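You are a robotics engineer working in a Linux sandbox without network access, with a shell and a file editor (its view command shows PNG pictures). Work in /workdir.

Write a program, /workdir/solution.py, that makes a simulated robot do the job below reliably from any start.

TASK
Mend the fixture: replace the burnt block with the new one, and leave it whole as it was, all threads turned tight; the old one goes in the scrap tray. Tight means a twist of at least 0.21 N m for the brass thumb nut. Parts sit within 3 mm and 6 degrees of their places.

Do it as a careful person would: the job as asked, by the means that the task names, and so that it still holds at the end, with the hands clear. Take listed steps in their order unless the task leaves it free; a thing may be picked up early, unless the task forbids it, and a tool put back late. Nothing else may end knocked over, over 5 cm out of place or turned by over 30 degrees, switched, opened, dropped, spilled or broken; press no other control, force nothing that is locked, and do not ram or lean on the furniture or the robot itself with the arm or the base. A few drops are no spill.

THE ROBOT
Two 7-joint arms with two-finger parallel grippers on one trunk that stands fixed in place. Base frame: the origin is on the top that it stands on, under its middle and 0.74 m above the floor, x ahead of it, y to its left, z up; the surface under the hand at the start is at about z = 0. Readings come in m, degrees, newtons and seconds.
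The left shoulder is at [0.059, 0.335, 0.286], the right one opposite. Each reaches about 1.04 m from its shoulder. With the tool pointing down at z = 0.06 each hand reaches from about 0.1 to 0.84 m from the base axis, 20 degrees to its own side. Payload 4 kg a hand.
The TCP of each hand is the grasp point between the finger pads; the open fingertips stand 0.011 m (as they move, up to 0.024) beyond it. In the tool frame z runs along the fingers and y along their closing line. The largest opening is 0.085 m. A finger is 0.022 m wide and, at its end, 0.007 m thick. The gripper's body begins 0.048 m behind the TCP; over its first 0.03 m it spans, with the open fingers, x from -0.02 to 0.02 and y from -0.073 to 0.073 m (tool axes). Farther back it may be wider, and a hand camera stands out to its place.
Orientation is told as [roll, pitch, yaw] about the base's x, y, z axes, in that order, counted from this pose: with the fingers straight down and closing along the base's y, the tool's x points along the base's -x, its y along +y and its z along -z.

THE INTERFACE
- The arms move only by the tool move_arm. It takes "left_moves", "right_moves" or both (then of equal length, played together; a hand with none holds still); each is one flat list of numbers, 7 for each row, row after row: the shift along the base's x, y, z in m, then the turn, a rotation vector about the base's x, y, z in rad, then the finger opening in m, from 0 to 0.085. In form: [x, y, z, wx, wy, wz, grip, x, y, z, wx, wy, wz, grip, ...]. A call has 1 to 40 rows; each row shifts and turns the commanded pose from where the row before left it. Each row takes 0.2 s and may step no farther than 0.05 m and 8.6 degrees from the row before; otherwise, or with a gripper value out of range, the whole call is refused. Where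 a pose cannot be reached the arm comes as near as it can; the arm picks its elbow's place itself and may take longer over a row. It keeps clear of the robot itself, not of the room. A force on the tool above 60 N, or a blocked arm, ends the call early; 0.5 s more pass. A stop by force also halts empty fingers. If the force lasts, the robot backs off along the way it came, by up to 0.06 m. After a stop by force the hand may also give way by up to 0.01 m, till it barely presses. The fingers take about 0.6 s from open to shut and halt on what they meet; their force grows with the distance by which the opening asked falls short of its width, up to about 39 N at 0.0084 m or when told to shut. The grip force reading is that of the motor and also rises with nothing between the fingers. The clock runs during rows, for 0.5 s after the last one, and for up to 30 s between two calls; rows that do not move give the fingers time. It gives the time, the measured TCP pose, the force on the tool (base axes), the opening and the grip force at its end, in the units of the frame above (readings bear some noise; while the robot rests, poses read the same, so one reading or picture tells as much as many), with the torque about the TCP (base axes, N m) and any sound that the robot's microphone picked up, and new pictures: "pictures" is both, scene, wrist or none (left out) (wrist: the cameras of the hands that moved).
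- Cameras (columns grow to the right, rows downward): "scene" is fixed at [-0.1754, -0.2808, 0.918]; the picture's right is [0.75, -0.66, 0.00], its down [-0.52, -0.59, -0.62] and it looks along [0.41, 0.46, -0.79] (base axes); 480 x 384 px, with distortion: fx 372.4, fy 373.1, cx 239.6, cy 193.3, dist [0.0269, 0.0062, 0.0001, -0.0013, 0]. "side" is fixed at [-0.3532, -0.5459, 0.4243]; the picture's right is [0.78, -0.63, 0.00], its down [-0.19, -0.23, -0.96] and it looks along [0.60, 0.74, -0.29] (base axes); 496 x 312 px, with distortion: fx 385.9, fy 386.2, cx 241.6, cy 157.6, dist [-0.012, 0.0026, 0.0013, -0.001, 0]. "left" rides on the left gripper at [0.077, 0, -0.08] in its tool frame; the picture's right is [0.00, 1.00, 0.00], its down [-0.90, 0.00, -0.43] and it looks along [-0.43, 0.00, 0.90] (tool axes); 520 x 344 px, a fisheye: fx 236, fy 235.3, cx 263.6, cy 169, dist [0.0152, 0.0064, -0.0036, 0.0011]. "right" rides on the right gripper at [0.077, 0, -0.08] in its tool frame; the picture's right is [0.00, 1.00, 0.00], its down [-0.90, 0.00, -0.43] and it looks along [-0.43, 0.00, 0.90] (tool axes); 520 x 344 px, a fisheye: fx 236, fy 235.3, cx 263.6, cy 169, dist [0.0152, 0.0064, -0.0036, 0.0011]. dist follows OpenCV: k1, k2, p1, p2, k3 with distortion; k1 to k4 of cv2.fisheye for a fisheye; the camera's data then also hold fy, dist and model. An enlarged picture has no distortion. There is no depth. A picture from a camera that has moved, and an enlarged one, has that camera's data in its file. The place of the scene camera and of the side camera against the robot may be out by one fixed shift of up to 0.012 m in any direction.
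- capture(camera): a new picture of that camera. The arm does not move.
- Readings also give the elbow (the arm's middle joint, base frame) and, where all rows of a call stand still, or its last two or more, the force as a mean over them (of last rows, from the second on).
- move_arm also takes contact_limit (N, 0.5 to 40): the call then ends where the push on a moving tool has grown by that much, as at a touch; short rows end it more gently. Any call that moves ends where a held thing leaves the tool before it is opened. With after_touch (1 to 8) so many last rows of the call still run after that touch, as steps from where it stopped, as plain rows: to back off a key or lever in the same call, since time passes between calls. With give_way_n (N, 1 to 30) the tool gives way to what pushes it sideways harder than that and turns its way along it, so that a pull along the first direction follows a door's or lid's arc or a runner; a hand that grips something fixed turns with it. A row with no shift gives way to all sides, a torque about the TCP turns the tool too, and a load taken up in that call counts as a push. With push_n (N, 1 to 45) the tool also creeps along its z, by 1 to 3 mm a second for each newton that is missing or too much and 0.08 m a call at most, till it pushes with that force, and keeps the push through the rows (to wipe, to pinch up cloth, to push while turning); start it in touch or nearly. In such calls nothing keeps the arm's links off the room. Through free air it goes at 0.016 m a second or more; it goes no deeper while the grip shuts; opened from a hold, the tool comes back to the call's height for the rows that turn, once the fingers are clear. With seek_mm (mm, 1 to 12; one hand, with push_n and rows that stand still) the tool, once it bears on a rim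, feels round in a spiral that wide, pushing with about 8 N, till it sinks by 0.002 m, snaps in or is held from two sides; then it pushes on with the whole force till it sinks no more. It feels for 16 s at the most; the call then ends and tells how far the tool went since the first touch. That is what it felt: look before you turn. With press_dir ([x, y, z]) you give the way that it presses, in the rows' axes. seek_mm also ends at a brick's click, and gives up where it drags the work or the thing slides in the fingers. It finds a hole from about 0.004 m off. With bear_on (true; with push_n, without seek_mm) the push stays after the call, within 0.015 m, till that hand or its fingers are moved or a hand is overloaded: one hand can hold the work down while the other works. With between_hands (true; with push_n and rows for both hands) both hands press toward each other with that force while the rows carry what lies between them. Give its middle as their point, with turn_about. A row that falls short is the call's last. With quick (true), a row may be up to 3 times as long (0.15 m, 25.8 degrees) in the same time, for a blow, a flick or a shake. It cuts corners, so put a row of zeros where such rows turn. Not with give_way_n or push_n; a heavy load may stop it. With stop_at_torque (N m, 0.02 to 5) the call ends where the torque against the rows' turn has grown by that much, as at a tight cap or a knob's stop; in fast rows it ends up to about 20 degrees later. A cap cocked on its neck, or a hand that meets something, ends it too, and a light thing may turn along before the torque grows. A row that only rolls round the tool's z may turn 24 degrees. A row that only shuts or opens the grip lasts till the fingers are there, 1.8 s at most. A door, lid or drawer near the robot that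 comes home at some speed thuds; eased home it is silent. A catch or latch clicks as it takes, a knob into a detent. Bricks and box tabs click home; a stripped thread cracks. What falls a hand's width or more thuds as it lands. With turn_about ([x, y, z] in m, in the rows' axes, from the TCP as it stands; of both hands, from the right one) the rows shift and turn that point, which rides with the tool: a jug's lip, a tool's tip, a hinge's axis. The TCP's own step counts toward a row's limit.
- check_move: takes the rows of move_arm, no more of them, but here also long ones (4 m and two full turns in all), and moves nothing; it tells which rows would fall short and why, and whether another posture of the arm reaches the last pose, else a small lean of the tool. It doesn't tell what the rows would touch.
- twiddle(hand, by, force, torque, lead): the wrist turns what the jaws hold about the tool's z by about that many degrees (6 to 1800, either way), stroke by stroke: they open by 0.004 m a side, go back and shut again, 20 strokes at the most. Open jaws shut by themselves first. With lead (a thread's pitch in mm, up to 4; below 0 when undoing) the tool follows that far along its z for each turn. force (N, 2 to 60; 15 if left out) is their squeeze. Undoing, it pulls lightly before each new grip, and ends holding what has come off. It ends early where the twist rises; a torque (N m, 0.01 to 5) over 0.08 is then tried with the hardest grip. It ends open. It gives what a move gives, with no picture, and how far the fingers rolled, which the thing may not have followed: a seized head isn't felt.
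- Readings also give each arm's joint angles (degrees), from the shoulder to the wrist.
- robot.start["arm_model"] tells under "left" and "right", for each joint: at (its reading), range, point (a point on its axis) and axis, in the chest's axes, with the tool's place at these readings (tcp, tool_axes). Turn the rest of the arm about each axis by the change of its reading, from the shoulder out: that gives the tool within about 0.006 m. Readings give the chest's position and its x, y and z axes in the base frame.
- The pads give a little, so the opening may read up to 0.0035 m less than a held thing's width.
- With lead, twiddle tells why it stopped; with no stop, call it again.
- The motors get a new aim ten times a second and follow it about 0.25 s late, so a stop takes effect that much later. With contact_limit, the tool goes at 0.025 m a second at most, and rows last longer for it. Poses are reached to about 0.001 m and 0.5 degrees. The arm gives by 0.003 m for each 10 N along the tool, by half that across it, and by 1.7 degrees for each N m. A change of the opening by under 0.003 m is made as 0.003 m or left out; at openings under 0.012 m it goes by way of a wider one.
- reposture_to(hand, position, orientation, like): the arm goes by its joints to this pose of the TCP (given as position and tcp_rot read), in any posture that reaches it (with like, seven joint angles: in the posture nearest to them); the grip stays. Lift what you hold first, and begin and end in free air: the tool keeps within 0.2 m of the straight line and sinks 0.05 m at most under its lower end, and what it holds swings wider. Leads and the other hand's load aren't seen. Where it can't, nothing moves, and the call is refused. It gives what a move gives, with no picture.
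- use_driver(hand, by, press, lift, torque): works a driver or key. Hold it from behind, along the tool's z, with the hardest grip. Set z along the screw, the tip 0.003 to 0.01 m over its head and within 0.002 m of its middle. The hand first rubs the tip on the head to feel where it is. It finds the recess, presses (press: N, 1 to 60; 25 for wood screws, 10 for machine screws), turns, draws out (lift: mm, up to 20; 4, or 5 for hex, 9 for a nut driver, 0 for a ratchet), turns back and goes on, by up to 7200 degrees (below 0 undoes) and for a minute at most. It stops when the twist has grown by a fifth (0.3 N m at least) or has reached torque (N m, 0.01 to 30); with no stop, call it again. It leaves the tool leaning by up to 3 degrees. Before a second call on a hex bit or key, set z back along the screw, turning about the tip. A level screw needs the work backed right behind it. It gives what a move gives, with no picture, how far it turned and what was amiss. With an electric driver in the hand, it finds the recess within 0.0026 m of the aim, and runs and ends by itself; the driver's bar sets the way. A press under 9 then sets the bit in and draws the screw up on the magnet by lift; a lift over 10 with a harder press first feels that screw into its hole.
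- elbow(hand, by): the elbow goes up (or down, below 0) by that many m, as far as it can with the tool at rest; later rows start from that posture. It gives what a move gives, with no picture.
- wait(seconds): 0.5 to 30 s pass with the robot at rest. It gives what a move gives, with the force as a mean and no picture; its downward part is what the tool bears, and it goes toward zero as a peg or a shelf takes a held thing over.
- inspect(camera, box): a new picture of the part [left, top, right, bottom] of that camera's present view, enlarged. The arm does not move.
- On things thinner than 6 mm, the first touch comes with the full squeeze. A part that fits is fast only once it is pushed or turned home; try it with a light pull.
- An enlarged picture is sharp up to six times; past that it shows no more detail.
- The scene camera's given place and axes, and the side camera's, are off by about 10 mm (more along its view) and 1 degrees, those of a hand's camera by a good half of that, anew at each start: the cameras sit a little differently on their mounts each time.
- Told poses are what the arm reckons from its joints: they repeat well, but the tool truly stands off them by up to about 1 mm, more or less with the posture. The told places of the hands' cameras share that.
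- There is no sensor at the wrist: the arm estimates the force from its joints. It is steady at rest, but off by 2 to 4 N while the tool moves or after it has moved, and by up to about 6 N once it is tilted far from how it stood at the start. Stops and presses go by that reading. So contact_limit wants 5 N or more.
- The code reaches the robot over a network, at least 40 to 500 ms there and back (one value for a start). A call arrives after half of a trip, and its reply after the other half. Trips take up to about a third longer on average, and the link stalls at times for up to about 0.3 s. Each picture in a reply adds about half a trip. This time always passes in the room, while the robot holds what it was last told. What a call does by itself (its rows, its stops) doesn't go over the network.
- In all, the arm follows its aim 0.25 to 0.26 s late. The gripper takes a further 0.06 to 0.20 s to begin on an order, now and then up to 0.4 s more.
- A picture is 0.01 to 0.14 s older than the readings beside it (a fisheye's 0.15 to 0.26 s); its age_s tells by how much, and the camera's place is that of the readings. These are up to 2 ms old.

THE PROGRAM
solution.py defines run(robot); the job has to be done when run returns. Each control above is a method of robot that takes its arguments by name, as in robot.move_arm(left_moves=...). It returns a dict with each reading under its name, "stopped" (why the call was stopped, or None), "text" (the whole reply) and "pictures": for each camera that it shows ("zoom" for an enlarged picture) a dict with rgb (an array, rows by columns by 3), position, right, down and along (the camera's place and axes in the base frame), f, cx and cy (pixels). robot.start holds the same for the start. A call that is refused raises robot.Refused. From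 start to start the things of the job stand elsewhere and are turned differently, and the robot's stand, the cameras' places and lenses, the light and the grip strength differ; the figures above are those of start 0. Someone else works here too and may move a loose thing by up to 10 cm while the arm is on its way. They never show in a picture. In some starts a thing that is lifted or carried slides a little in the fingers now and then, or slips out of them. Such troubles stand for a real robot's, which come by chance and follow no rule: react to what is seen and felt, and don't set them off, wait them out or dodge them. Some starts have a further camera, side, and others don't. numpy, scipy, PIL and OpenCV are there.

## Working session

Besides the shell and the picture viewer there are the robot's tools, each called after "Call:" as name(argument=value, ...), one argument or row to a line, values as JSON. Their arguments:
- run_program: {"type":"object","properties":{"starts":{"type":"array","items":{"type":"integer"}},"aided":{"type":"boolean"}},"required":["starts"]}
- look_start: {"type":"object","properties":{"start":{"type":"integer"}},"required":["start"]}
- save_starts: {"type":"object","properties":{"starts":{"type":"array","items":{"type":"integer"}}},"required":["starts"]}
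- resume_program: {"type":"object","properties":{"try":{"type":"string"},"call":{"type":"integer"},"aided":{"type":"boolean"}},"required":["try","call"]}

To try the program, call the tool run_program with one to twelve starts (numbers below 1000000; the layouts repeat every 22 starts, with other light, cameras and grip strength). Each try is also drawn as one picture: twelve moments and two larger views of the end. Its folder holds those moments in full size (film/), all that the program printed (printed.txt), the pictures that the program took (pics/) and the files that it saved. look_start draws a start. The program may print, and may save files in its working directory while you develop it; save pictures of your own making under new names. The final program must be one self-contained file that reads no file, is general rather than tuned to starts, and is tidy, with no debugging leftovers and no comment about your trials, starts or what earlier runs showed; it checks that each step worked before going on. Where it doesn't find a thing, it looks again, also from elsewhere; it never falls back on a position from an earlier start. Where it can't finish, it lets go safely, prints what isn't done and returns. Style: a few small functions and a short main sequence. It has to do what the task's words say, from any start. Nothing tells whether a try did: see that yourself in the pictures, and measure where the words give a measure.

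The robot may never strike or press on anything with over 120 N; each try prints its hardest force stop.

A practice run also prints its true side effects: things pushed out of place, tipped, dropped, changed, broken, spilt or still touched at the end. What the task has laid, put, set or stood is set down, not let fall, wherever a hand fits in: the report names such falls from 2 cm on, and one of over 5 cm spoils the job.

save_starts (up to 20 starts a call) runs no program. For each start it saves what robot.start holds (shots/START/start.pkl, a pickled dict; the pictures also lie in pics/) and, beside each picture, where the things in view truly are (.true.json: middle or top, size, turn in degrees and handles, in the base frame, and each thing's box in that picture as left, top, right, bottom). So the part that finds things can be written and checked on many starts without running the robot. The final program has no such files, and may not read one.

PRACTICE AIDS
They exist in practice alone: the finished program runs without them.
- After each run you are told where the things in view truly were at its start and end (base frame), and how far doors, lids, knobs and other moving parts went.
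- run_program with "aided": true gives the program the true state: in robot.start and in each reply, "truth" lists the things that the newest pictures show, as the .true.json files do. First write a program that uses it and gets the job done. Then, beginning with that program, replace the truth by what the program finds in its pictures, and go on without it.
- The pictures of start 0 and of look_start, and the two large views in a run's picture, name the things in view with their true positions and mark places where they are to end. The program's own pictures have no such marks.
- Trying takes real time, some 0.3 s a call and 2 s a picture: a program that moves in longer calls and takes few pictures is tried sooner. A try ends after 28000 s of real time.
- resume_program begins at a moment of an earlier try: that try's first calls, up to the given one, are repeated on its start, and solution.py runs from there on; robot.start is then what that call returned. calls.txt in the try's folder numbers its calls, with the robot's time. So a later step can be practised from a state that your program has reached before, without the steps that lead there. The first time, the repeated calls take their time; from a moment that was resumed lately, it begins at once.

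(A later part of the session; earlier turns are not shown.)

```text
truly, at the start (base frame, m): fixture base middle [0.252, 0.059, 0.071], turned -77.0 degrees; new block middle [0.059, -0.139, 0.015], turned 133.0 degrees; blue nest plate middle [0.252, 0.059, 0.083], turned -77.0 degrees; black spacer middle [0.234, 0.132, 0.1], turned -77.0 degrees; black spacer middle [0.269, -0.014, 0.1], turned -77.0 degrees; press bar middle [0.252, 0.059, 0.112], turned -77.0 degrees; brass thumb nut middle [0.234, 0.132, 0.133], turned -77.0 degrees; brass thumb nut middle [0.269, -0.014, 0.133], turned -77.0 degrees; burnt block middle [0.252, 0.059, 0.067], turned -77.0 degrees; scrap tray top [0.235, -0.31, 0.004], turned -90.0 degrees; third third small parts cabinet drawer middle [0.565, -0.249, 0.412], slid to 0.0 (shut 0.0, open 0.125); bottom third small parts cabinet drawer middle [0.565, -0.249, 0.339], slid to 0.0 (shut 0.0, open 0.125); third second small parts cabinet drawer middle [0.565, -0.152, 0.412], slid to 0.0 (shut 0.0, open 0.125); bottom second small parts cabinet drawer middle [0.565, -0.152, 0.339], slid to 0.0 (shut 0.0, open 0.125); second third small parts cabinet drawer middle [0.565, -0.249, 0.485], slid to 0.0 (shut 0.0, open 0.125); third right small parts cabinet drawer middle [0.565, -0.346, 0.412], slid to 0.0 (shut 0.0, open 0.125)
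truly, at the end (base frame, m): fixture base middle [0.252, 0.059, 0.071], turned -77.0 degrees; new block middle [0.059, -0.139, 0.015], turned 133.0 degrees; blue nest plate middle [0.252, 0.059, 0.083], turned -77.0 degrees; black spacer middle [0.234, 0.132, 0.1], turned -77.0 degrees; black spacer middle [0.269, -0.014, 0.1], turned -77.0 degrees; press bar middle [0.252, 0.059, 0.112], turned -77.0 degrees; brass thumb nut middle [0.234, 0.132, 0.133], turned -77.0 degrees; brass thumb nut middle [0.269, -0.014, 0.133], turned -77.0 degrees; burnt block middle [0.252, 0.059, 0.067], turned -77.0 degrees; scrap tray top [0.235, -0.31, 0.004], turned -90.0 degrees; top right small parts cabinet drawer middle [0.565, -0.346, 0.558], slid to 0.0 (shut 0.0, open 0.125); top third small parts cabinet drawer middle [0.565, -0.249, 0.558], slid to 0.0 (shut 0.0, open 0.125); leaflet middle [0.473, -0.068, 0.133], turned -88.0 degrees; second right small parts cabinet drawer middle [0.565, -0.346, 0.485], slid to 0.0 (shut 0.0, open 0.125); second third small parts cabinet drawer middle [0.565, -0.249, 0.485], slid to 0.0 (shut 0.0, open 0.125); top second small parts cabinet drawer middle [0.565, -0.152, 0.558], slid to 0.0 (shut 0.0, open 0.125)
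truly, parts that move: third third small parts cabinet drawer slides from 0 (shut) to 125 (open) mm: 0 at the start, 0 to 0 on the way, 0 at the end; bottom third small parts cabinet drawer slides from 0 (shut) to 125 (open) mm: 0 at the start, 0 to 0 on the way, 0 at the end; third second small parts cabinet drawer slides from 0 (shut) to 125 (open) mm: 0 at the start, 0 to 0 on the way, 0 at the end; bottom second small parts cabinet drawer slides from 0 (shut) to 125 (open) mm: 0 at the start, 0 to 0 on the way, 0 at the end; second third small parts cabinet drawer slides from 0 (shut) to 125 (open) mm: 0 at the start, 0 to 0 on the way, 0 at the end; third right small parts cabinet drawer slides from 0 (shut) to 125 (open) mm: 0 at the start, 0 to 0 on the way, 0 at the end; second right small parts cabinet drawer slides from 0 (shut) to 125 (open) mm: 0 at the start, 0 to 0 on the way, 0 at the end; top right small parts cabinet drawer slides from 0 (shut) to 125 (open) mm: 0 at the start, 0 to 0 on the way, 0 at the end
Traceback (most recent call last):
  File "solution.py", line 859, in run
    _run(Spy(robot)); print('t', STATE['t'], 'troubles', [t[:40] for t in STATE.get('troubles', [])][:8])
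    ~~~~^^^^^^^^^^^^
  File "solution.py", line 764, in run
    job.calibrate()
    ~~~~~~~~~~~~~^^
  File "solution.py", line 824, in outer
    try: out = inner(*a, **k)
               ~~~~~^^^^^^^^^
  File "solution.py", line 461, in calibrate
    edges = [(view, np.eye(4), view.edges(base, base.fit([view], start, (0, 1, 2, 5), 0.014)[0], 0.001)) for view in views]
                                                ~~~~~~~~^^^^^^^^^^^^^^^^^^^^^^^^^^^^^^^^^^^^
  File "solution.py", line 829, in outer
    if after: after(out, *a, **k)
              ~~~~~^^^^^^^^^^^^^^
TypeError: <lambda>() takes from 4 to 5 positional arguments but 6 were given

start 17: the program crashed; ended at 69 s after 20 calls; force stops 0; side effects: none; picture: runs/019_start17/film.png
truly, at the start (base frame, m): fixture base middle [0.216, 0.128, 0.071], turned -109.0 degrees; new block middle [0.077, -0.214, 0.015], turned -135.0 degrees; blue nest plate middle [0.216, 0.128, 0.083], turned -109.0 degrees; black spacer middle [0.24, 0.199, 0.1], turned -109.0 degrees; black spacer middle [0.192, 0.057, 0.1], turned -109.0 degrees; press bar middle [0.216, 0.128, 0.112], turned -109.0 degrees; brass thumb nut middle [0.24, 0.199, 0.133], turned -109.0 degrees; brass thumb nut middle [0.192, 0.057, 0.133], turned -109.0 degrees; burnt block middle [0.216, 0.128, 0.067], turned -109.0 degrees; scrap tray top [0.235, -0.21, 0.004], turned -90.0 degrees; third second small parts cabinet drawer middle [0.565, -0.052, 0.412], slid to 0.0 (shut 0.0, open 0.125); bottom second small parts cabinet drawer middle [0.565, -0.052, 0.339], slid to 0.0 (shut 0.0, open 0.125); third left small parts cabinet drawer middle [0.565, 0.045, 0.412], slid to 0.0 (shut 0.0, open 0.125); second second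 small parts cabinet drawer middle [0.565, -0.052, 0.485], slid to 0.0 (shut 0.0, open 0.125); bottom left small parts cabinet drawer middle [0.565, 0.045, 0.339], slid to 0.0 (shut 0.0, open 0.125); third third small parts cabinet drawer middle [0.565, -0.149, 0.412], slid to 0.0 (shut 0.0, open 0.125)
truly, at the end (base frame, m): fixture base middle [0.216, 0.128, 0.071], turned -109.0 degrees; new block middle [0.077, -0.214, 0.015], turned -135.0 degrees; blue nest plate middle [0.216, 0.128, 0.083], turned -109.0 degrees; black spacer middle [0.24, 0.199, 0.1], turned -109.0 degrees; black spacer middle [0.192, 0.057, 0.1], turned -109.0 degrees; press bar middle [0.216, 0.128, 0.112], turned -109.0 degrees; brass thumb nut middle [0.24, 0.199, 0.133], turned -109.0 degrees; brass thumb nut middle [0.192, 0.057, 0.133], turned -109.0 degrees; burnt block middle [0.216, 0.128, 0.067], turned -109.0 degrees; scrap tray top [0.235, -0.21, 0.004], turned -90.0 degrees; leaflet middle [0.474, -0.028, 0.133], turned -103.0 degrees; bottom left small parts cabinet drawer middle [0.565, 0.045, 0.339], slid to 0.0 (shut 0.0, open 0.125); third left small parts cabinet drawer middle [0.565, 0.045, 0.412], slid to 0.0 (shut 0.0, open 0.125); bottom second small parts cabinet drawer middle [0.565, -0.052, 0.339], slid to 0.0 (shut 0.0, open 0.125); scrap tray middle [0.235, -0.21, 0.015], turned -90.0 degrees; second left small parts cabinet drawer middle [0.565, 0.045, 0.485], slid to 0.0 (shut 0.0, open 0.125)
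truly, parts that move: third second small parts cabinet drawer slides from 0 (shut) to 125 (open) mm: 0 at the start, 0 to 0 on the way, 0 at the end; bottom second small parts cabinet drawer slides from 0 (shut) to 125 (open) mm: 0 at the start, 0 to 0 on the way, 0 at the end; third left small parts cabinet drawer slides from 0 (shut) to 125 (open) mm: 0 at the start, 0 to 0 on the way, 0 at the end; second second small parts cabinet drawer slides from 0 (shut) to 125 (open) mm: 0 at the start, 0 to 0 on the way, 0 at the end; bottom left small parts cabinet drawer slides from 0 (shut) to 125 (open) mm: 0 at the start, 0 to 0 on the way, 0 at the end; third third small parts cabinet drawer slides from 0 (shut) to 125 (open) mm: 0 at the start, 0 to 0 on the way, 0 at the end; second left small parts cabinet drawer slides from 0 (shut) to 125 (open) mm: 0 at the start, 0 to 0 on the way, 0 at the end; second right small parts cabinet drawer slides from 0 (shut) to 125 (open) mm: 0 at the start, 0 to 0 on the way, 0 at the end
Traceback (most recent call last):
  File "solution.py", line 859, in run
    _run(Spy(robot)); print('t', STATE['t'], 'troubles', [t[:40] for t in STATE.get('troubles', [])][:8])
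    ~~~~^^^^^^^^^^^^
  File "solution.py", line 764, in run
    job.calibrate()
    ~~~~~~~~~~~~~^^
  File "solution.py", line 824, in outer
    try: out = inner(*a, **k)
               ~~~~~^^^^^^^^^
  File "solution.py", line 461, in calibrate
    edges = [(view, np.eye(4), view.edges(base, base.fit([view], start, (0, 1, 2, 5), 0.014)[0], 0.001)) for view in views]
                                                ~~~~~~~~^^^^^^^^^^^^^^^^^^^^^^^^^^^^^^^^^^^^
  File "solution.py", line 829, in outer
    if after: after(out, *a, **k)
              ~~~~~^^^^^^^^^^^^^^
TypeError: <lambda>() takes from 4 to 5 positional arguments but 6 were given
```

```bash
cd /workdir/dev; ls; cat build.sh; cat dbg.py
```

```text
build.sh
dbg.py
e7.py
e8.py
kin.py
kp.py
lay.py
lg.sh
mock.py
mont.py
off.py
old
old2
old3
p0.py
p1.py
p2.py
p3.py
p4.py
p_arm.py
post.py
reach.py
sub.py
v.png
#!/bin/bash
# build.sh [final]: solution.py with or without the debug wrappers
cd /workdir; cat dev/p0.py dev/p1.py dev/p2.py dev/p3.py dev/p4.py > solution.py; wc -l solution.py
[ "$1" = final ] || cat dev/dbg.py $1 >> solution.py; python3 -m py_compile solution.py


# ---- debug wrappers (dev only) ----
import pickle, time, functools
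np.set_printoptions(suppress=True, linewidth=200)
_f = open('log.txt', 'w')
def log(*a): print(*a, file=_f, flush=True)
TRUTH, STATE = {}, dict(tag='', part=None, job=None, t=0)
NAMES = {'nest plate': 'blue nest plate', 'spacer': 'black spacer', 'thumb nut': 'brass thumb nut'}
RISE = {'fixture base': 0.019, 'new block': 0.003, 'burnt block': 0.003, 'nest plate': 0.002, 'press bar': -0.013, 'thumb nut': -0.0027}
def note_truth(reply):
    seen = {}
    for t in reply.get('truth', []) or []:
        if 'drawer' not in t['name'] and 'centre' in t: seen.setdefault(t['name'], []).append(t)
    TRUTH.update(seen)
def show(part, at=None):
    at = part.frame if at is None else at
    c = (at @ [0, 0, RISE.get(part.name, 0), 1])[:3]; ts = TRUTH.get(NAMES.get(part.name, part.name), []); out = ''
    if ts:
        t = min(ts, key=lambda t: np.linalg.norm(c - t['centre']))
        out = f"e {((t['centre'] - c) * 1000).round(1)}" + ('' if part.round else f" yaw {(t['yaw'] - np.degrees(pose_of(at)[5]) + 90) % 180 - 90:.1f}") + f" tilt {t.get('tilt')}"
    return f"{part.name} {(c * 1000).round().astype(int)} lean {np.degrees(lean(at)):.0f} {out}"
class Spy:
    def __init__(s, robot): s.r = robot; s.start = robot.start; s.Refused = robot.Refused
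    def __getattr__(s, name):
        def call(**k):
            try: reply = getattr(s.r, name)(**k)
            except s.r.Refused as e: log('REFUSED', name, str(e)[:300]); raise
            note_truth(reply); STATE['n'] = STATE.get('n', 0) + 1
            side = k.get('hand') or ('left' if 'left_moves' in k else 'right' if 'right_moves' in k else None)
            if side:
                get = lambda n: np.array(reply[side + '_' + n]); STATE['t'] = reply['time']
                extra = [l for l in reply['text'].split('\n') if not l.startswith(('left_', 'right_', 'chest', 'time', 'stop')) and 'joints allow' not in l]
                log('  ', side[0], STATE['n'], reply['time'], (get('position') * 1000).round(1), get('tcp_rot'), 'F', get('force'), 'T', get('wrist_torque')[2], 'o', round(float(get('opening')) * 1000, 1), get('gripper_force'),
                    'q', get('joint angles').round().astype(int), *([f'!{name}'] if name == 'twiddle' else ['!seek'] if 'seek_mm' in k else []), (reply['stopped'] or '').split('; the comm')[0].replace('the force on the tool changed by as much as was asked', 'CONTACT'), *[e[:300] for e in extra])
                if 'left the tool' in (reply['stopped'] or ''): print('DROP', STATE['part'].name, STATE['tag'], get('position'))
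            return reply
        return call
def wrap_method(cls, name, before=None, after=None):
    inner = getattr(cls, name)
    @functools.wraps(inner)
    def outer(*a, **k):
        old = STATE['tag']
        if before: before(*a, **k)
        try: out = inner(*a, **k)
        except Trouble as t:
            if not getattr(t, 'told', 0): t.told = 1; log('TROUBLE', t, '|', show(STATE['part']) if STATE['part'] else ''); STATE.setdefault('troubles', []).append(str(t))
            raise
        finally: STATE['tag'] = old
        if after: after(out, *a, **k)
        return out
    setattr(cls, name, outer)
def tagged(name, which=0):
    def before(job, *a, **k):
        STATE['tag'] = name; STATE['job'] = job
        if which is not None: STATE['part'] = a[which]
        if name in ('bring', 'undo', 'tighten', 'find'): log('==', name, a[0].name, STATE['t'])
    return before
def kept(view, arm, points=None):
    part = STATE['part']
    if part is None or not hasattr(view, 'picture'): return
    job = STATE['job']
    with open('kept.pkl', 'ab') as f:
        pickle.dump(dict(tag=STATE['tag'], name=part.name, at=part.frame, mount=arm.mount, colour=arm.bench_colour, hand=arm.frame, truth=dict(TRUTH), zoom=points is not None, side=arm.side,
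                         parts=[(p.name, p.frame, p is part, p.on is job.base) for p in job.bench.parts], fixed=job.bench.fixed.astype(np.float16) if STATE['tag'] == 'find' and points is None else None,
                         picture={k: v for k, v in view.picture.items() if k != 'rgb'}, png=cv2.imencode('.png', view.picture['rgb'])[1]), f)
wrap_method(Arm, 'look', after=kept)
wrap_method(Part, 'fit', after=lambda out, part, views, at, free=(0, 1, 5), **k: STATE['tag'] != 'calibrate' and log('fit', STATE['tag'], len(views), show(part, out[0]), 'by', ((out[0] - at)[:3, 3] * 1000).round(1), 'seen', round(out[1], 2)))
wrap_method(Bench, 'search', after=lambda out, bench, views, part, lie, reach: log('search', show(part, out[1]), round(float(out[0]), 2)))
wrap_method(Job, 'survey', tagged('survey', None), lambda out, job: log('main', job.main.side))
wrap_method(Job, 'calibrate', tagged('calibrate', None), lambda out, job: log('calib', show(job.base), (pose_of(job.main.mount) * 1000).round(1)))
wrap_method(Job, 'keep_room', after=lambda out, job: log('kept', [(w, p.mean(0).round(2)) for w, p in job.bench.kept]))
wrap_method(Job, 'plan', after=lambda out, job, part, goals, on=None: log('plan', len(goals), *([out[0].side, 'from', pose_of(part.frame @ out[1]).round(2), 'to', pose_of(out[2] @ out[1]).round(2)] if out else ['none'])))
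wrap_method(Job, 'travel')
for n in ('bring', 'undo', 'tighten', 'locate'): wrap_method(Job, n, tagged(n))
wrap_method(Job, 'find', tagged('find'), lambda out, job, part: log('FOUND', show(part)))
for n in ('pick', 'put'): wrap_method(Job, n, tagged(n, 1))
_run = run
def run(robot):
    _run(Spy(robot)); print('t', STATE['t'], 'troubles', [t[:40] for t in STATE.get('troubles', [])][:8])
```

```bash
cd /workdir/dev; cat p0.py p1.py p2.py
```

```text
"""Mends the fixture: takes it apart, swaps the burnt block for the new one and builds it up again."""
import cv2
import numpy as np
from numpy.linalg import inv, norm
from scipy import ndimage, optimize
from scipy.spatial.transform import Rotation

# A pose is [x, y, z, roll, pitch, yaw] in m and rad, a frame is its 4 x 4 matrix. In the hand's frame the
# fingers point along -z and close along y, and the camera stands out toward -x.
OPEN, HOVER, LEAD, THREAD, TIGHT, POSTS = 0.085, 0.09, 0.00125, 0.007, 0.3, (-0.075, 0.075)
FEET = np.array([[0.06, 0.33], [0.06, -0.33]])


class Trouble(Exception):
    """A step did not work."""


def wrap(angle):
    return (angle + np.pi) % (2 * np.pi) - np.pi


def frame(pose):
    rows = np.reshape(pose, (-1, 6))
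    matrix = np.tile(np.eye(4), (len(rows), 1, 1))
    matrix[:, :3, :3], matrix[:, :3, 3] = Rotation.from_euler('xyz', rows[:, 3:]).as_matrix(), rows[:, :3]
    return matrix.reshape(*np.shape(pose)[:-1], 4, 4)


def shift(x=0.0, y=0.0, z=0.0, roll=0.0, pitch=0.0, yaw=0.0):
    return frame(np.stack(np.broadcast_arrays(x, y, z, roll, pitch, yaw), -1))


def pose_of(matrix):
    return np.r_[matrix[:3, 3], Rotation.from_matrix(matrix[:3, :3]).as_euler('xyz')]


def placed(matrix, points):
    return points @ np.swapaxes(matrix[..., :3, :3], -1, -2) + matrix[..., None, :3, 3]


def apart(one, other):
    return norm(one[..., :3, 3] - other[..., :3, 3], axis=-1)


def lean(matrix):
    return np.arccos(matrix[..., 2, 2].clip(-1, 1))


def raised(pose, by):
    return pose + [0, 0, by, 0, 0, 0]


def grid(*values):
    return np.stack(np.meshgrid(*values, indexing='ij'), -1).reshape(-1, len(values))


def circle(radius, z, count):
    angles = np.arange(count) * 2 * np.pi / count
    return np.c_[radius * np.cos(angles), radius * np.sin(angles), np.full(count, z)]


def finger_reach(gap):
    """How far the fingertips stand beyond the TCP at this opening."""
    return np.sqrt(0.0572 ** 2 - (gap / 2 - 0.0052) ** 2) - 0.0324


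def hand_points(gap, width):
    """Points on the fingers as they close from that gap to that width, the body, the camera and the wrist."""
    fingers = [grid([-0.011, 0, 0.011], [-gap / 2 - out, gap / 2 + out], [z])
               for out, z in ((0, -finger_reach(width)), (0.007, -finger_reach(width)), (0.016, 0), (0.028, 0.02))]
    body = grid(np.linspace(-0.024, 0.024, 5), np.linspace(-0.075, 0.075, 13), [0.044])
    camera = grid(np.linspace(-0.103, -0.05, 5), np.linspace(-0.024, 0.024, 5), [0.066])
    return np.vstack([*fingers, body, camera, *(circle(min(0.03 + 0.15 * z, 0.06), z, 20) for z in (0.075, 0.13, 0.2, 0.28, 0.36))])


class Arm:
    """One arm: its readings, a rough model of its reach, its moves and its camera."""

    def __init__(self, robot, side):
        self.robot, self.side, self.sense = robot, side, 1 if side == 'right' else -1
        model = robot.start['arm_model'][side]
        points = np.array(model['point'] + [model['tcp']]) + robot.start['chest position']
        self.shoulder = np.r_[points[0, :2], points[1, 2]]
        self.links = norm(points[[3, 5, 7]] - points[[1, 3, 5]], axis=1)
        self.read(robot.start, new_aim=True)
        self.gap, self.mount, self.bench_colour = OPEN, np.eye(4), np.ones(3)
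        self.wide = View(robot.start['pictures'][side], self)
        self.lens, self.home = inv(self.frame) @ self.wide.told, self.facing(0, 0.19, 0.45)

    def read(self, reply, new_aim=False):
        """Takes in a reply; False if the call was stopped."""
        get = lambda name: np.array(reply[f'{self.side}_{name}'])
        self.reply, self.joints, self.opening = reply, np.radians(get('joint angles')), float(get('opening'))
        self.frame = frame(np.r_[get('position'), np.radians(get('tcp_rot'))])
        self.pose = self.pose_for(self.frame, self.sense * self.joints[6])
        if new_aim or reply['stopped']:
            self.aim = self.pose
        return not reply['stopped']

    def bearing(self, hand):
        wrist = hand[..., :3, 3] + self.links[2] * hand[..., :3, 2] - self.shoulder
        return np.arctan2(wrist[..., 1], wrist[..., 0])

    def pose_for(self, hand, wrist=None):
        """The pose of this frame, its yaw counted as the last joint has to turn for it."""
        pose = pose_of(hand)
        middle = self.bearing(hand) - np.pi + (self.sense * self.posture(hand)[0][6] if wrist is None else wrist)
        return np.r_[pose[:5], middle + wrap(pose[5] - middle)]

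    def posture(self, hands):
        """Joint angles with the elbow up for frames of the hand, and how far they stay from their ends."""
        upper, fore, hand = self.links
        wrist = hands[..., :3, 3] + hand * hands[..., :3, 2] - self.shoulder
        span, bearing = norm(wrist, axis=-1), self.bearing(hands)
        elbow = np.arccos(np.clip((span ** 2 - 0.025 ** 2 - upper ** 2 - fore ** 2) / (2 * upper * fore), -1, 1))
        lean = np.arccos(wrist[..., 2] / span) - np.arctan2(fore * np.sin(elbow), upper + fore * np.cos(elbow))
        rest = np.swapaxes(shift(pitch=lean + elbow, yaw=bearing)[..., :3, :3], -1, -2) @ hands[..., :3, :3] * [1, -1, -1]
        twist, bend = np.arctan2(rest[..., 1, 2], rest[..., 0, 2]), np.arccos(np.clip(rest[..., 2, 2], -1, 1))
        roll = np.arctan2(rest[..., 2, 1], -rest[..., 2, 0])
        joints = np.stack([self.sense * bearing, lean, 0 * lean, elbow, -self.sense * twist, bend, -self.sense * roll], -1)
        margins = [2 * (2.53 - elbow), elbow - 0.25, 2.04 - bend, bend - 0.08, 1.6 - abs(twist), 3.05 - abs(roll)]
        return joints, np.min(margins, axis=0)

    def rows(self, path, step, turn):
        poses = [self.aim]
        for goal in path:
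            count = max(norm((goal - poses[-1])[:3]) / step, np.abs(goal - poses[-1])[3:].sum() / turn)
            poses += list(np.linspace(poses[-1], goal, int(count) + 2)[1:])
        poses = np.array(poses)
        turns = Rotation.from_euler('xyz', poses[:, 3:])
        return np.c_[np.diff(poses[:, :3].round(4), axis=0), (turns[1:] * turns[:-1].inv()).as_rotvec(),
                     np.full(len(poses) - 1, self.gap)].ravel().tolist()

    def move(self, *path, gap=None, step=0.04, turn=0.145, **options):
        """Moves through the poses; False if it was stopped or fell short."""
        self.gap = self.gap if gap is None else gap
        rows, self.aim = self.rows(path, step, turn), path[-1]
        for i in range(0, len(rows), 280):
            if not self.read(self.robot.move_arm(**{self.side + '_moves': rows[i:i + 280]}, **options)):
                return False
        if norm((self.pose - self.aim)[:3]) > 0.01:
            self.aim = self.pose
        return self.aim is path[-1]

    def settle(self, pose):
        """Moves there and corrects what the arm stands off."""
        for _ in range(3):
            if not self.move(pose, pose):
                return False
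            if np.abs((self.pose - pose) * [1, 1, 0.5, 0.05, 0.05, 0.07]).max() < 0.0004:
                break
            self.aim = pose + 0.6 * (self.pose - pose)
        return True

    def grip(self, gap):
        self.gap = gap
        self.read(self.robot.move_arm(**{self.side + '_moves': [0.0] * 6 + [gap]}))

    def holds(self, part):
        return abs(self.opening + 0.001 - part.width) < 0.004

    def reposture(self, pose):
        self.read(self.robot.reposture_to(hand=self.side, position=pose[:3].tolist(), orientation=np.degrees(wrap(pose[3:])).tolist(),
                                          like=np.degrees(self.posture(frame(pose))[0]).tolist()), new_aim=True)

    def facing(self, bearing, radius, z, pitch=0.0):
        """A pose beside the arm's own foot, the camera outward."""
        return self.pose_for(shift(*self.shoulder[:2], z, yaw=bearing) @ shift(radius, pitch=pitch, yaw=np.pi))

    def draw_in(self):
        """Brings the hand back from the furniture and up over the arm's own foot."""
        home = self.home
        near = np.r_[min(self.pose[0], home[0]), self.pose[1], max(self.pose[2], 0.38), self.pose[3:]]
        near[5] = 0.75 * near[5] + 0.25 * (self.bearing(frame(near)) - np.pi)
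        self.move(near, np.r_[home[0], (near[1:] + home[1:]) / 2], home, gap=0.02)
        self.reposture(home)

    def park(self):
        self.reposture(self.facing(0, 0.25, 0.67, 0.55))

    def door(self, toward):
        """The pose by which the arm passes between its home and the work."""
        bearing = self.bearing(toward)
        return self.facing(np.sign(bearing) * np.clip(abs(bearing), 0.8, 1.2), 0.22, 0.28)

    def look(self, points=None):
        """A new picture, enlarged around these points if there are any."""
        if points is None:
            return View(self.robot.capture(camera=self.side)['pictures'][self.side], self)
        pixels, size = self.wide.project(points, self.frame @ self.lens @ self.mount), self.wide.rgb.shape[1::-1]
        half = np.minimum(np.ptp(pixels, axis=0).max() / 2 + 22, min(size) / 2)
        middle = ((pixels.min(0) + pixels.max(0)) / 2).clip(half, size - half)
        reply = self.robot.inspect(camera=self.side, box=np.r_[middle - half, middle + half].astype(int).tolist())
        return View(reply['pictures']['zoom'], self)


class Part:
    """A box or a cylinder. Its frame rests `foot` above the bench, or as one of `tipped` (height, roll, pitch) tells.
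    The fingertips reach `depth` beyond that frame, and the part goes `entry` deep onto the fixture, into its `seat`."""

    def __init__(self, name, colour, size, foot, tipped=(), seat=None, depth=0.0, entry=0.0):
        self.name, self.colour, self.round, self.seat, self.entry = name, colour, size[0] == size[1], seat, entry
        self.width, self.gap, half = size[1], min(size[1] + 0.024, OPEN), np.array(size) / 2
        self.on, self.local, self.lost = None, shift(x=9), False
        rim = circle(half[0], 0, 32) if self.round else grid([-half[0], half[0]], [-half[1], half[1]], [0])
        self.corners = np.vstack([rim + [0, 0, half[2]], rim - [0, 0, half[2]]])
        self.solid = grid(*(np.linspace(-h, h, int(h / 0.006) + 2) for h in half[:2]), [-foot, half[2]])
        self.lies = [shift(z=z, roll=np.radians(roll), pitch=np.radians(pitch)) for z, roll, pitch in [(foot, 0, 0), *tipped]]
        # The turns that leave it looking the same, and the frames of the hand that take it across its width.
        self.turns = shift(yaw=np.arange(0, 6.28, np.pi / 8 if self.round else np.pi))
        if name == 'spacer':
            self.turns = np.vstack([self.turns, self.turns @ shift(pitch=np.pi)])
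        self.shallow, pitch = grid([0, 0.003, 0.006], np.arange(24) * np.pi / 12).T
        self.holds = shift(pitch=pitch) @ shift(z=finger_reach(self.width) - depth + 0.0077 * abs(np.sin(2 * pitch)) + self.shallow)

    @property
    def frame(self):
        return self.local if self.on is None else self.on.frame @ self.local

    def note(self, at, on=None):
        """Notes where the part is, and on what it rides."""
        self.on, self.local, self.lost = on, at if on is None else inv(on.frame) @ at, False

    def points(self):
        return placed(self.frame, self.corners)

    def fit(self, views, at, free=(0, 1, 5), reach=0.008):
        """The frame near this one that suits the pictures best, and the share of the outline that is then seen."""
        def moved(values):
            change = np.zeros(6)
            change[list(free)] = values
            return shift(*at[:3, 3]) @ frame(change) @ shift(*-at[:3, 3]) @ at

        def residue(values):
            return np.concatenate([edge[3] * view.misfit(edge, moved(values)) for view, edge in edges] + [0.003 * values])

        for far in (reach, reach / 2, 0.002, 0.001):
            edges = [(view, view.edges(self, at, far)) for view in views]
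            at = moved(optimize.least_squares(residue, np.zeros(len(free)), loss='cauchy', f_scale=far / 4, x_scale=0.01, gtol=1e-14).x)
        return at, np.mean([edge[3] * (abs(view.misfit(edge, at)) < 0.0007) for view, edge in edges])


class View:
    """A picture of a hand camera, its colours counted against the bench's."""

    def __init__(self, picture, arm):
        self.picture, self.told = picture, np.eye(4)
        self.told[:3] = np.array([picture[key] for key in ('right', 'down', 'along', 'position')]).T
        self.camera = self.told @ arm.mount
        self.rgb = cv2.GaussianBlur(picture['rgb'].astype(np.float32), (0, 0), 0.8)
        tint = np.log((self.rgb + 6) / (arm.bench_colour + 6)).astype(np.float32)
        light, red, yellow = tint.mean(2), tint[..., 0] - tint[..., 1], (tint[..., 0] + tint[..., 1]) / 2 - tint[..., 2]
        chroma = np.hypot(red, yellow)
        plain = light[(chroma < 0.1) & (abs(light) < 0.45)]
        light -= np.median(plain) if plain.size > 0.1 * light.size else 0
        grey = 2 - chroma / 0.18
        self.classes = dict(
            orange=np.minimum(red - 0.25 * yellow, yellow) / 0.3,
            yellow=(np.minimum(yellow, yellow - 1.3 * red) - 0.05) / 0.35,
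            blue=(-yellow - 0.1) / 0.35,
            black=np.minimum((-light - 0.25) / 0.4, grey + 0.7),
            silver=np.minimum((light - 0.04) / 0.2, grey),
            bench=np.minimum(np.minimum(0.5 - light, light + 0.75) / 0.15, 2.2 - chroma / 0.1))

    def project(self, points, camera=None):
        local, picture = placed(inv(self.camera if camera is None else camera), points), self.picture
        scale = 1 / np.maximum(local[:, 2], 1e-3)
        if picture.get('model') == 'fisheye':
            off = np.hypot(local[:, 0], local[:, 1]) + 1e-9
            angle = np.arctan2(off, local[:, 2]).clip(0, 1.5)
            scale = angle * np.polyval([*picture['dist'][::-1], 1], angle ** 2) / off
        return local[:, :2] * scale[:, None] * [picture['f'], picture.get('fy', picture['f'])] + [picture['cx'], picture['cy']]

    def sample(self, image, pixels):
        return cv2.remap(image, pixels.astype(np.float32), None, cv2.INTER_LINEAR, borderValue=(np.nan,) * 3)

    def edges(self, part, at, reach):
        """Points of the part's outline, their outward normals, the edges found along these and how clear those are."""
        pixels = self.project(placed(at, part.corners))
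        hull = cv2.convexHull(pixels.astype(np.float32), returnPoints=False).ravel()
        hull = np.r_[hull, hull[0]]
        sides = np.diff(pixels[hull], axis=0)
        ends = np.r_[0, np.cumsum(norm(sides, axis=1))]
        along = (np.arange(120) + 0.5) / 120 * ends[-1]
        points = np.c_[tuple(np.interp(along, ends, part.corners[hull, i]) for i in range(3))]
        normals = (sides[:, ::-1] * [1, -1] / np.diff(ends)[:, None])[np.searchsorted(ends, along) - 1]
        per_metre = self.picture['f'] / placed(inv(self.camera) @ at, points)[:, 2]
        steps = np.arange(-int(reach * per_metre.mean()) - 5, int(reach * per_metre.mean()) + 6)
        lines = self.project(placed(at, points))[:, None] + normals[:, None] * steps[:, None]
        profile = self.sample(self.classes[part.colour], lines)
        drop = ndimage.correlate1d(profile.clip(0, 1), [1, 1, 1, 0, 0, 0, -1, -1, -1], axis=1) / 3
        outside = ndimage.correlate1d(profile.clip(0, 1), [0, 0, 0, 0, 0, 0, 1, 1, 1], axis=1) / 3
        strength = norm(np.gradient(self.sample(self.rgb, lines), axis=1), axis=2)
        score = np.nan_to_num(drop.clip(0, 0.6) * (1.1 - outside) * np.sqrt(strength) * -np.gradient(profile.clip(-0.3), axis=1))
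        row, best = np.arange(len(points)), (score * (1 - 0.3 * (steps / steps[-1]) ** 2))[:, 4:-4].argmax(1) + 4
        before, peak, after = (score[row, best + i] for i in (-1, 0, 1))
        between = np.clip((before - after) / np.minimum(2 * (before - 2 * peak + after), -1e-6), -1, 1)
        clear = np.nan_to_num(np.minimum(drop[row, best] / 0.5, strength[row, best] / 5)).clip(0, 1)
        return points, normals / per_metre[:, None], lines[row, best] + normals * between[:, None], clear

    def misfit(self, edges, at, camera=None):
        points, normals, found, clear = edges
        return ((self.project(placed(at, points), camera) - found) * normals).sum(1)
```

```bash
cd /workdir/dev; cat p3.py
```

```text
class Bench:
    """A map of the bench top: where it is bare, and how high things stand on it."""
    CELL, CORNER, SHAPE = 0.0025, np.array([-0.25, -0.9]), (300, 760)

    def __init__(self):
        self.places = (self.CORNER + grid(*map(np.arange, self.SHAPE)) * self.CELL).reshape(*self.SHAPE, 2)
        self.bare, self.parts, self.kept, (x, y) = np.zeros(self.SHAPE, bool), [], [], self.places.transpose(2, 0, 1)
        # Nothing passes over the arms' feet or the mast, and the hand is wary of coming near them.
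        tall = np.any([self.distance(foot - [back, 0]) < 0.052 for foot in FEET for back in (0, 0.03)], 0) | ((x < 0.026) & (abs(y) < 0.026))
        self.fixed = np.select([tall, (x < 0.065) & (abs(y) < 0.025), self.distance([0, 0]) < 0.055], [1, 0.12, 0.07])
        self.wary = self.widened(tall, 0.035)

    def distance(self, place):
        return norm(self.places - place, axis=-1)

    def cells(self, points):
        index = ((points[..., :2] - self.CORNER) / self.CELL).round().astype(int).clip(0, np.array(self.SHAPE) - 1)
        return index[..., 0], index[..., 1]

    def from_above(self, view, image, z):
        pixels = view.project(np.c_[self.places.reshape(-1, 2), np.broadcast_to(z, self.SHAPE).ravel()])
        return np.nan_to_num(view.sample(image, pixels.reshape(*self.SHAPE, 2)))

    def widened(self, image, margin):
        return cv2.dilate(np.float32(image), cv2.getStructuringElement(cv2.MORPH_ELLIPSE, (2 * round(margin / self.CELL) + 1,) * 2))

    def cover(self, points, margin=0.0):
        """The cells under these points' convex hull."""
        cover = np.zeros(self.SHAPE, np.uint8)
        cv2.fillConvexPoly(cover, cv2.convexHull(np.int32(np.c_[self.cells(points)[::-1]])), 1)
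        return self.widened(cover, margin) > 0

    def note_bare(self, view):
        """Adds the wide, smooth stretches of the bench's colour in this picture."""
        light = np.log(cv2.GaussianBlur(view.rgb.mean(2), (0, 0), 0.8) + 6)
        smooth = self.from_above(view, np.float32((view.classes['bench'] > 0.5) & (np.hypot(*np.gradient(light)) < 0.035)), 0) > 0.5
        rays = self.places - view.camera[:2, 3]
        for foot in FEET - view.camera[:2, 3]:
            smooth &= norm(rays * (rays @ foot / (rays ** 2).sum(-1)).clip(0, 1)[..., None] - foot, axis=-1) > 0.05
        labels, count = ndimage.label(ndimage.binary_opening(smooth, iterations=2))
        each = np.arange(count + 1)
        bright = ndimage.mean(self.from_above(view, view.classes['silver'].clip(0, 1), 0), labels, each)
        self.bare |= ((np.bincount(labels.ravel()) * self.CELL ** 2 > 0.015) & (bright < 0.6) & (each > 0))[labels]

    def note_strangers(self, eyes):
        """Takes all else that isn't bare, or hidden by a part, for a thing that stands the higher the wider it is."""
        known = np.zeros(self.SHAPE, bool)
        for points in (part.points() for part in self.parts):
            eye = min(eyes, key=lambda eye: norm(eye - points[0]))
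            known |= self.cover(np.vstack([points, eye + (points - eye) * eye[2] / (eye[2] - points[:, 2:])]), 0.03)
        height = 0.02 + 3 * ndimage.distance_transform_edt(~self.bare) * self.CELL
        behind_stand = abs(self.places[..., 0] + 0.06) < 0.06
        self.fixed = np.maximum(self.fixed, np.select([self.bare | known, behind_stand], [0, height.clip(0, 0.05)], height))

    def tops(self, parts):
        """How high these parts stand, cell by cell."""
        tops = np.zeros(self.SHAPE)
        for part in parts:
            cover = self.cover(part.points()) * part.points()[:, 2].max()
            if 'tray' in part.name:
                cover[ndimage.binary_erosion(cover, iterations=2)] = 0.004
            tops = np.maximum(tops, cover)
        return tops

    def update(self):
        self.heights = self.widened(np.maximum(self.fixed, self.tops(part for part in self.parts if not isinstance(part.on, Arm))), 0.005)

    def room(self, points):
        """How far these points, as a group, stand above what lies under them; -1 among the furniture on the wall."""
        furniture = (points[..., 0] > 0.38) & (points[..., 2] > 0.28)
        return np.where(furniture, -1, points[..., 2] - self.heights[self.cells(points)]).min(-1)

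    def spots(self, part):
        """Frames on bare bench where the part lies well away from all else, the nearest first."""
        taken = [other.points() for other in self.parts if other is not part] + [points for width, points in self.kept if width != part.width]
        taken = np.any([self.cover(points, 0.015) for points in taken], 0)
        room = ndimage.distance_transform_edt(self.bare & ~taken & (self.fixed == 0) & (self.places[..., 0] > -0.07)) * self.CELL
        places = self.places[::6, ::6][room[::6, ::6] > part.width / 2 + 0.012]
        spots = shift(*places.T[..., None], yaw=np.arange(0, 0.1 if part.round else 3.1, np.pi / 12)).reshape(-1, 4, 4)
        spots = spots[room[self.cells(placed(spots, part.solid))].min(-1) > 0.012]
        return spots[np.argsort(apart(spots, part.frame))]

    def search(self, views, part, lie, reach):
        """The score and frame, within reach of where it was, with which the part and its riders stand out best."""
        mean = lambda image, kernel: cv2.filter2D(np.float32(image), -1, np.float32(kernel / kernel.sum()))
        shown = lambda colour, z: np.mean([self.from_above(view, view.classes[colour].clip(0, 1), z) for view in views], 0)
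        group = [(part, np.eye(4))] + [(rider, rider.local) for rider in self.parts if rider.on is part and rider.colour in ('blue', 'yellow')]
        others = [other for other in self.parts if part not in (other, other.on)]
        allowed = (self.distance(part.frame[:2, 3]) < reach) & (self.fixed < 0.07)
        for other in others:
            allowed &= ~(self.cover(other.points(), 0.005) & (other.colour == part.colour))
        floor, best = self.tops(others), (-np.inf, None)
        colours = [shown(one.colour, floor + lie[2, 3] + at[2, 3]) * allowed for one, at in group]
        bare = np.maximum(shown('bench', 0), floor > 0)
        for turned in shift(yaw=np.arange(0, 0.1 if part.round and abs(lie[2, 2]) > 0.9 else np.pi, 0.1)) @ lie:
            shapes = [self.cover(placed(turned @ at, one.corners) + [*self.places[64, 64], 0])[:129, :129] for one, at in group]
            bands = [self.widened(shape, 0.03) - self.widened(shape, 0.012) for shape in shapes]
            score = np.mean([mean(colour, shape) - mean(colour, band) for colour, shape, band in zip(colours, shapes, bands)], 0)
            score *= np.sqrt(mean(bare, bands[0]).clip(0.1))
            if score.max() > best[0]:
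                best = score.max(), shift(*self.places.reshape(-1, 2)[score.argmax()], floor.flat[score.argmax()]) @ turned
        return best
```

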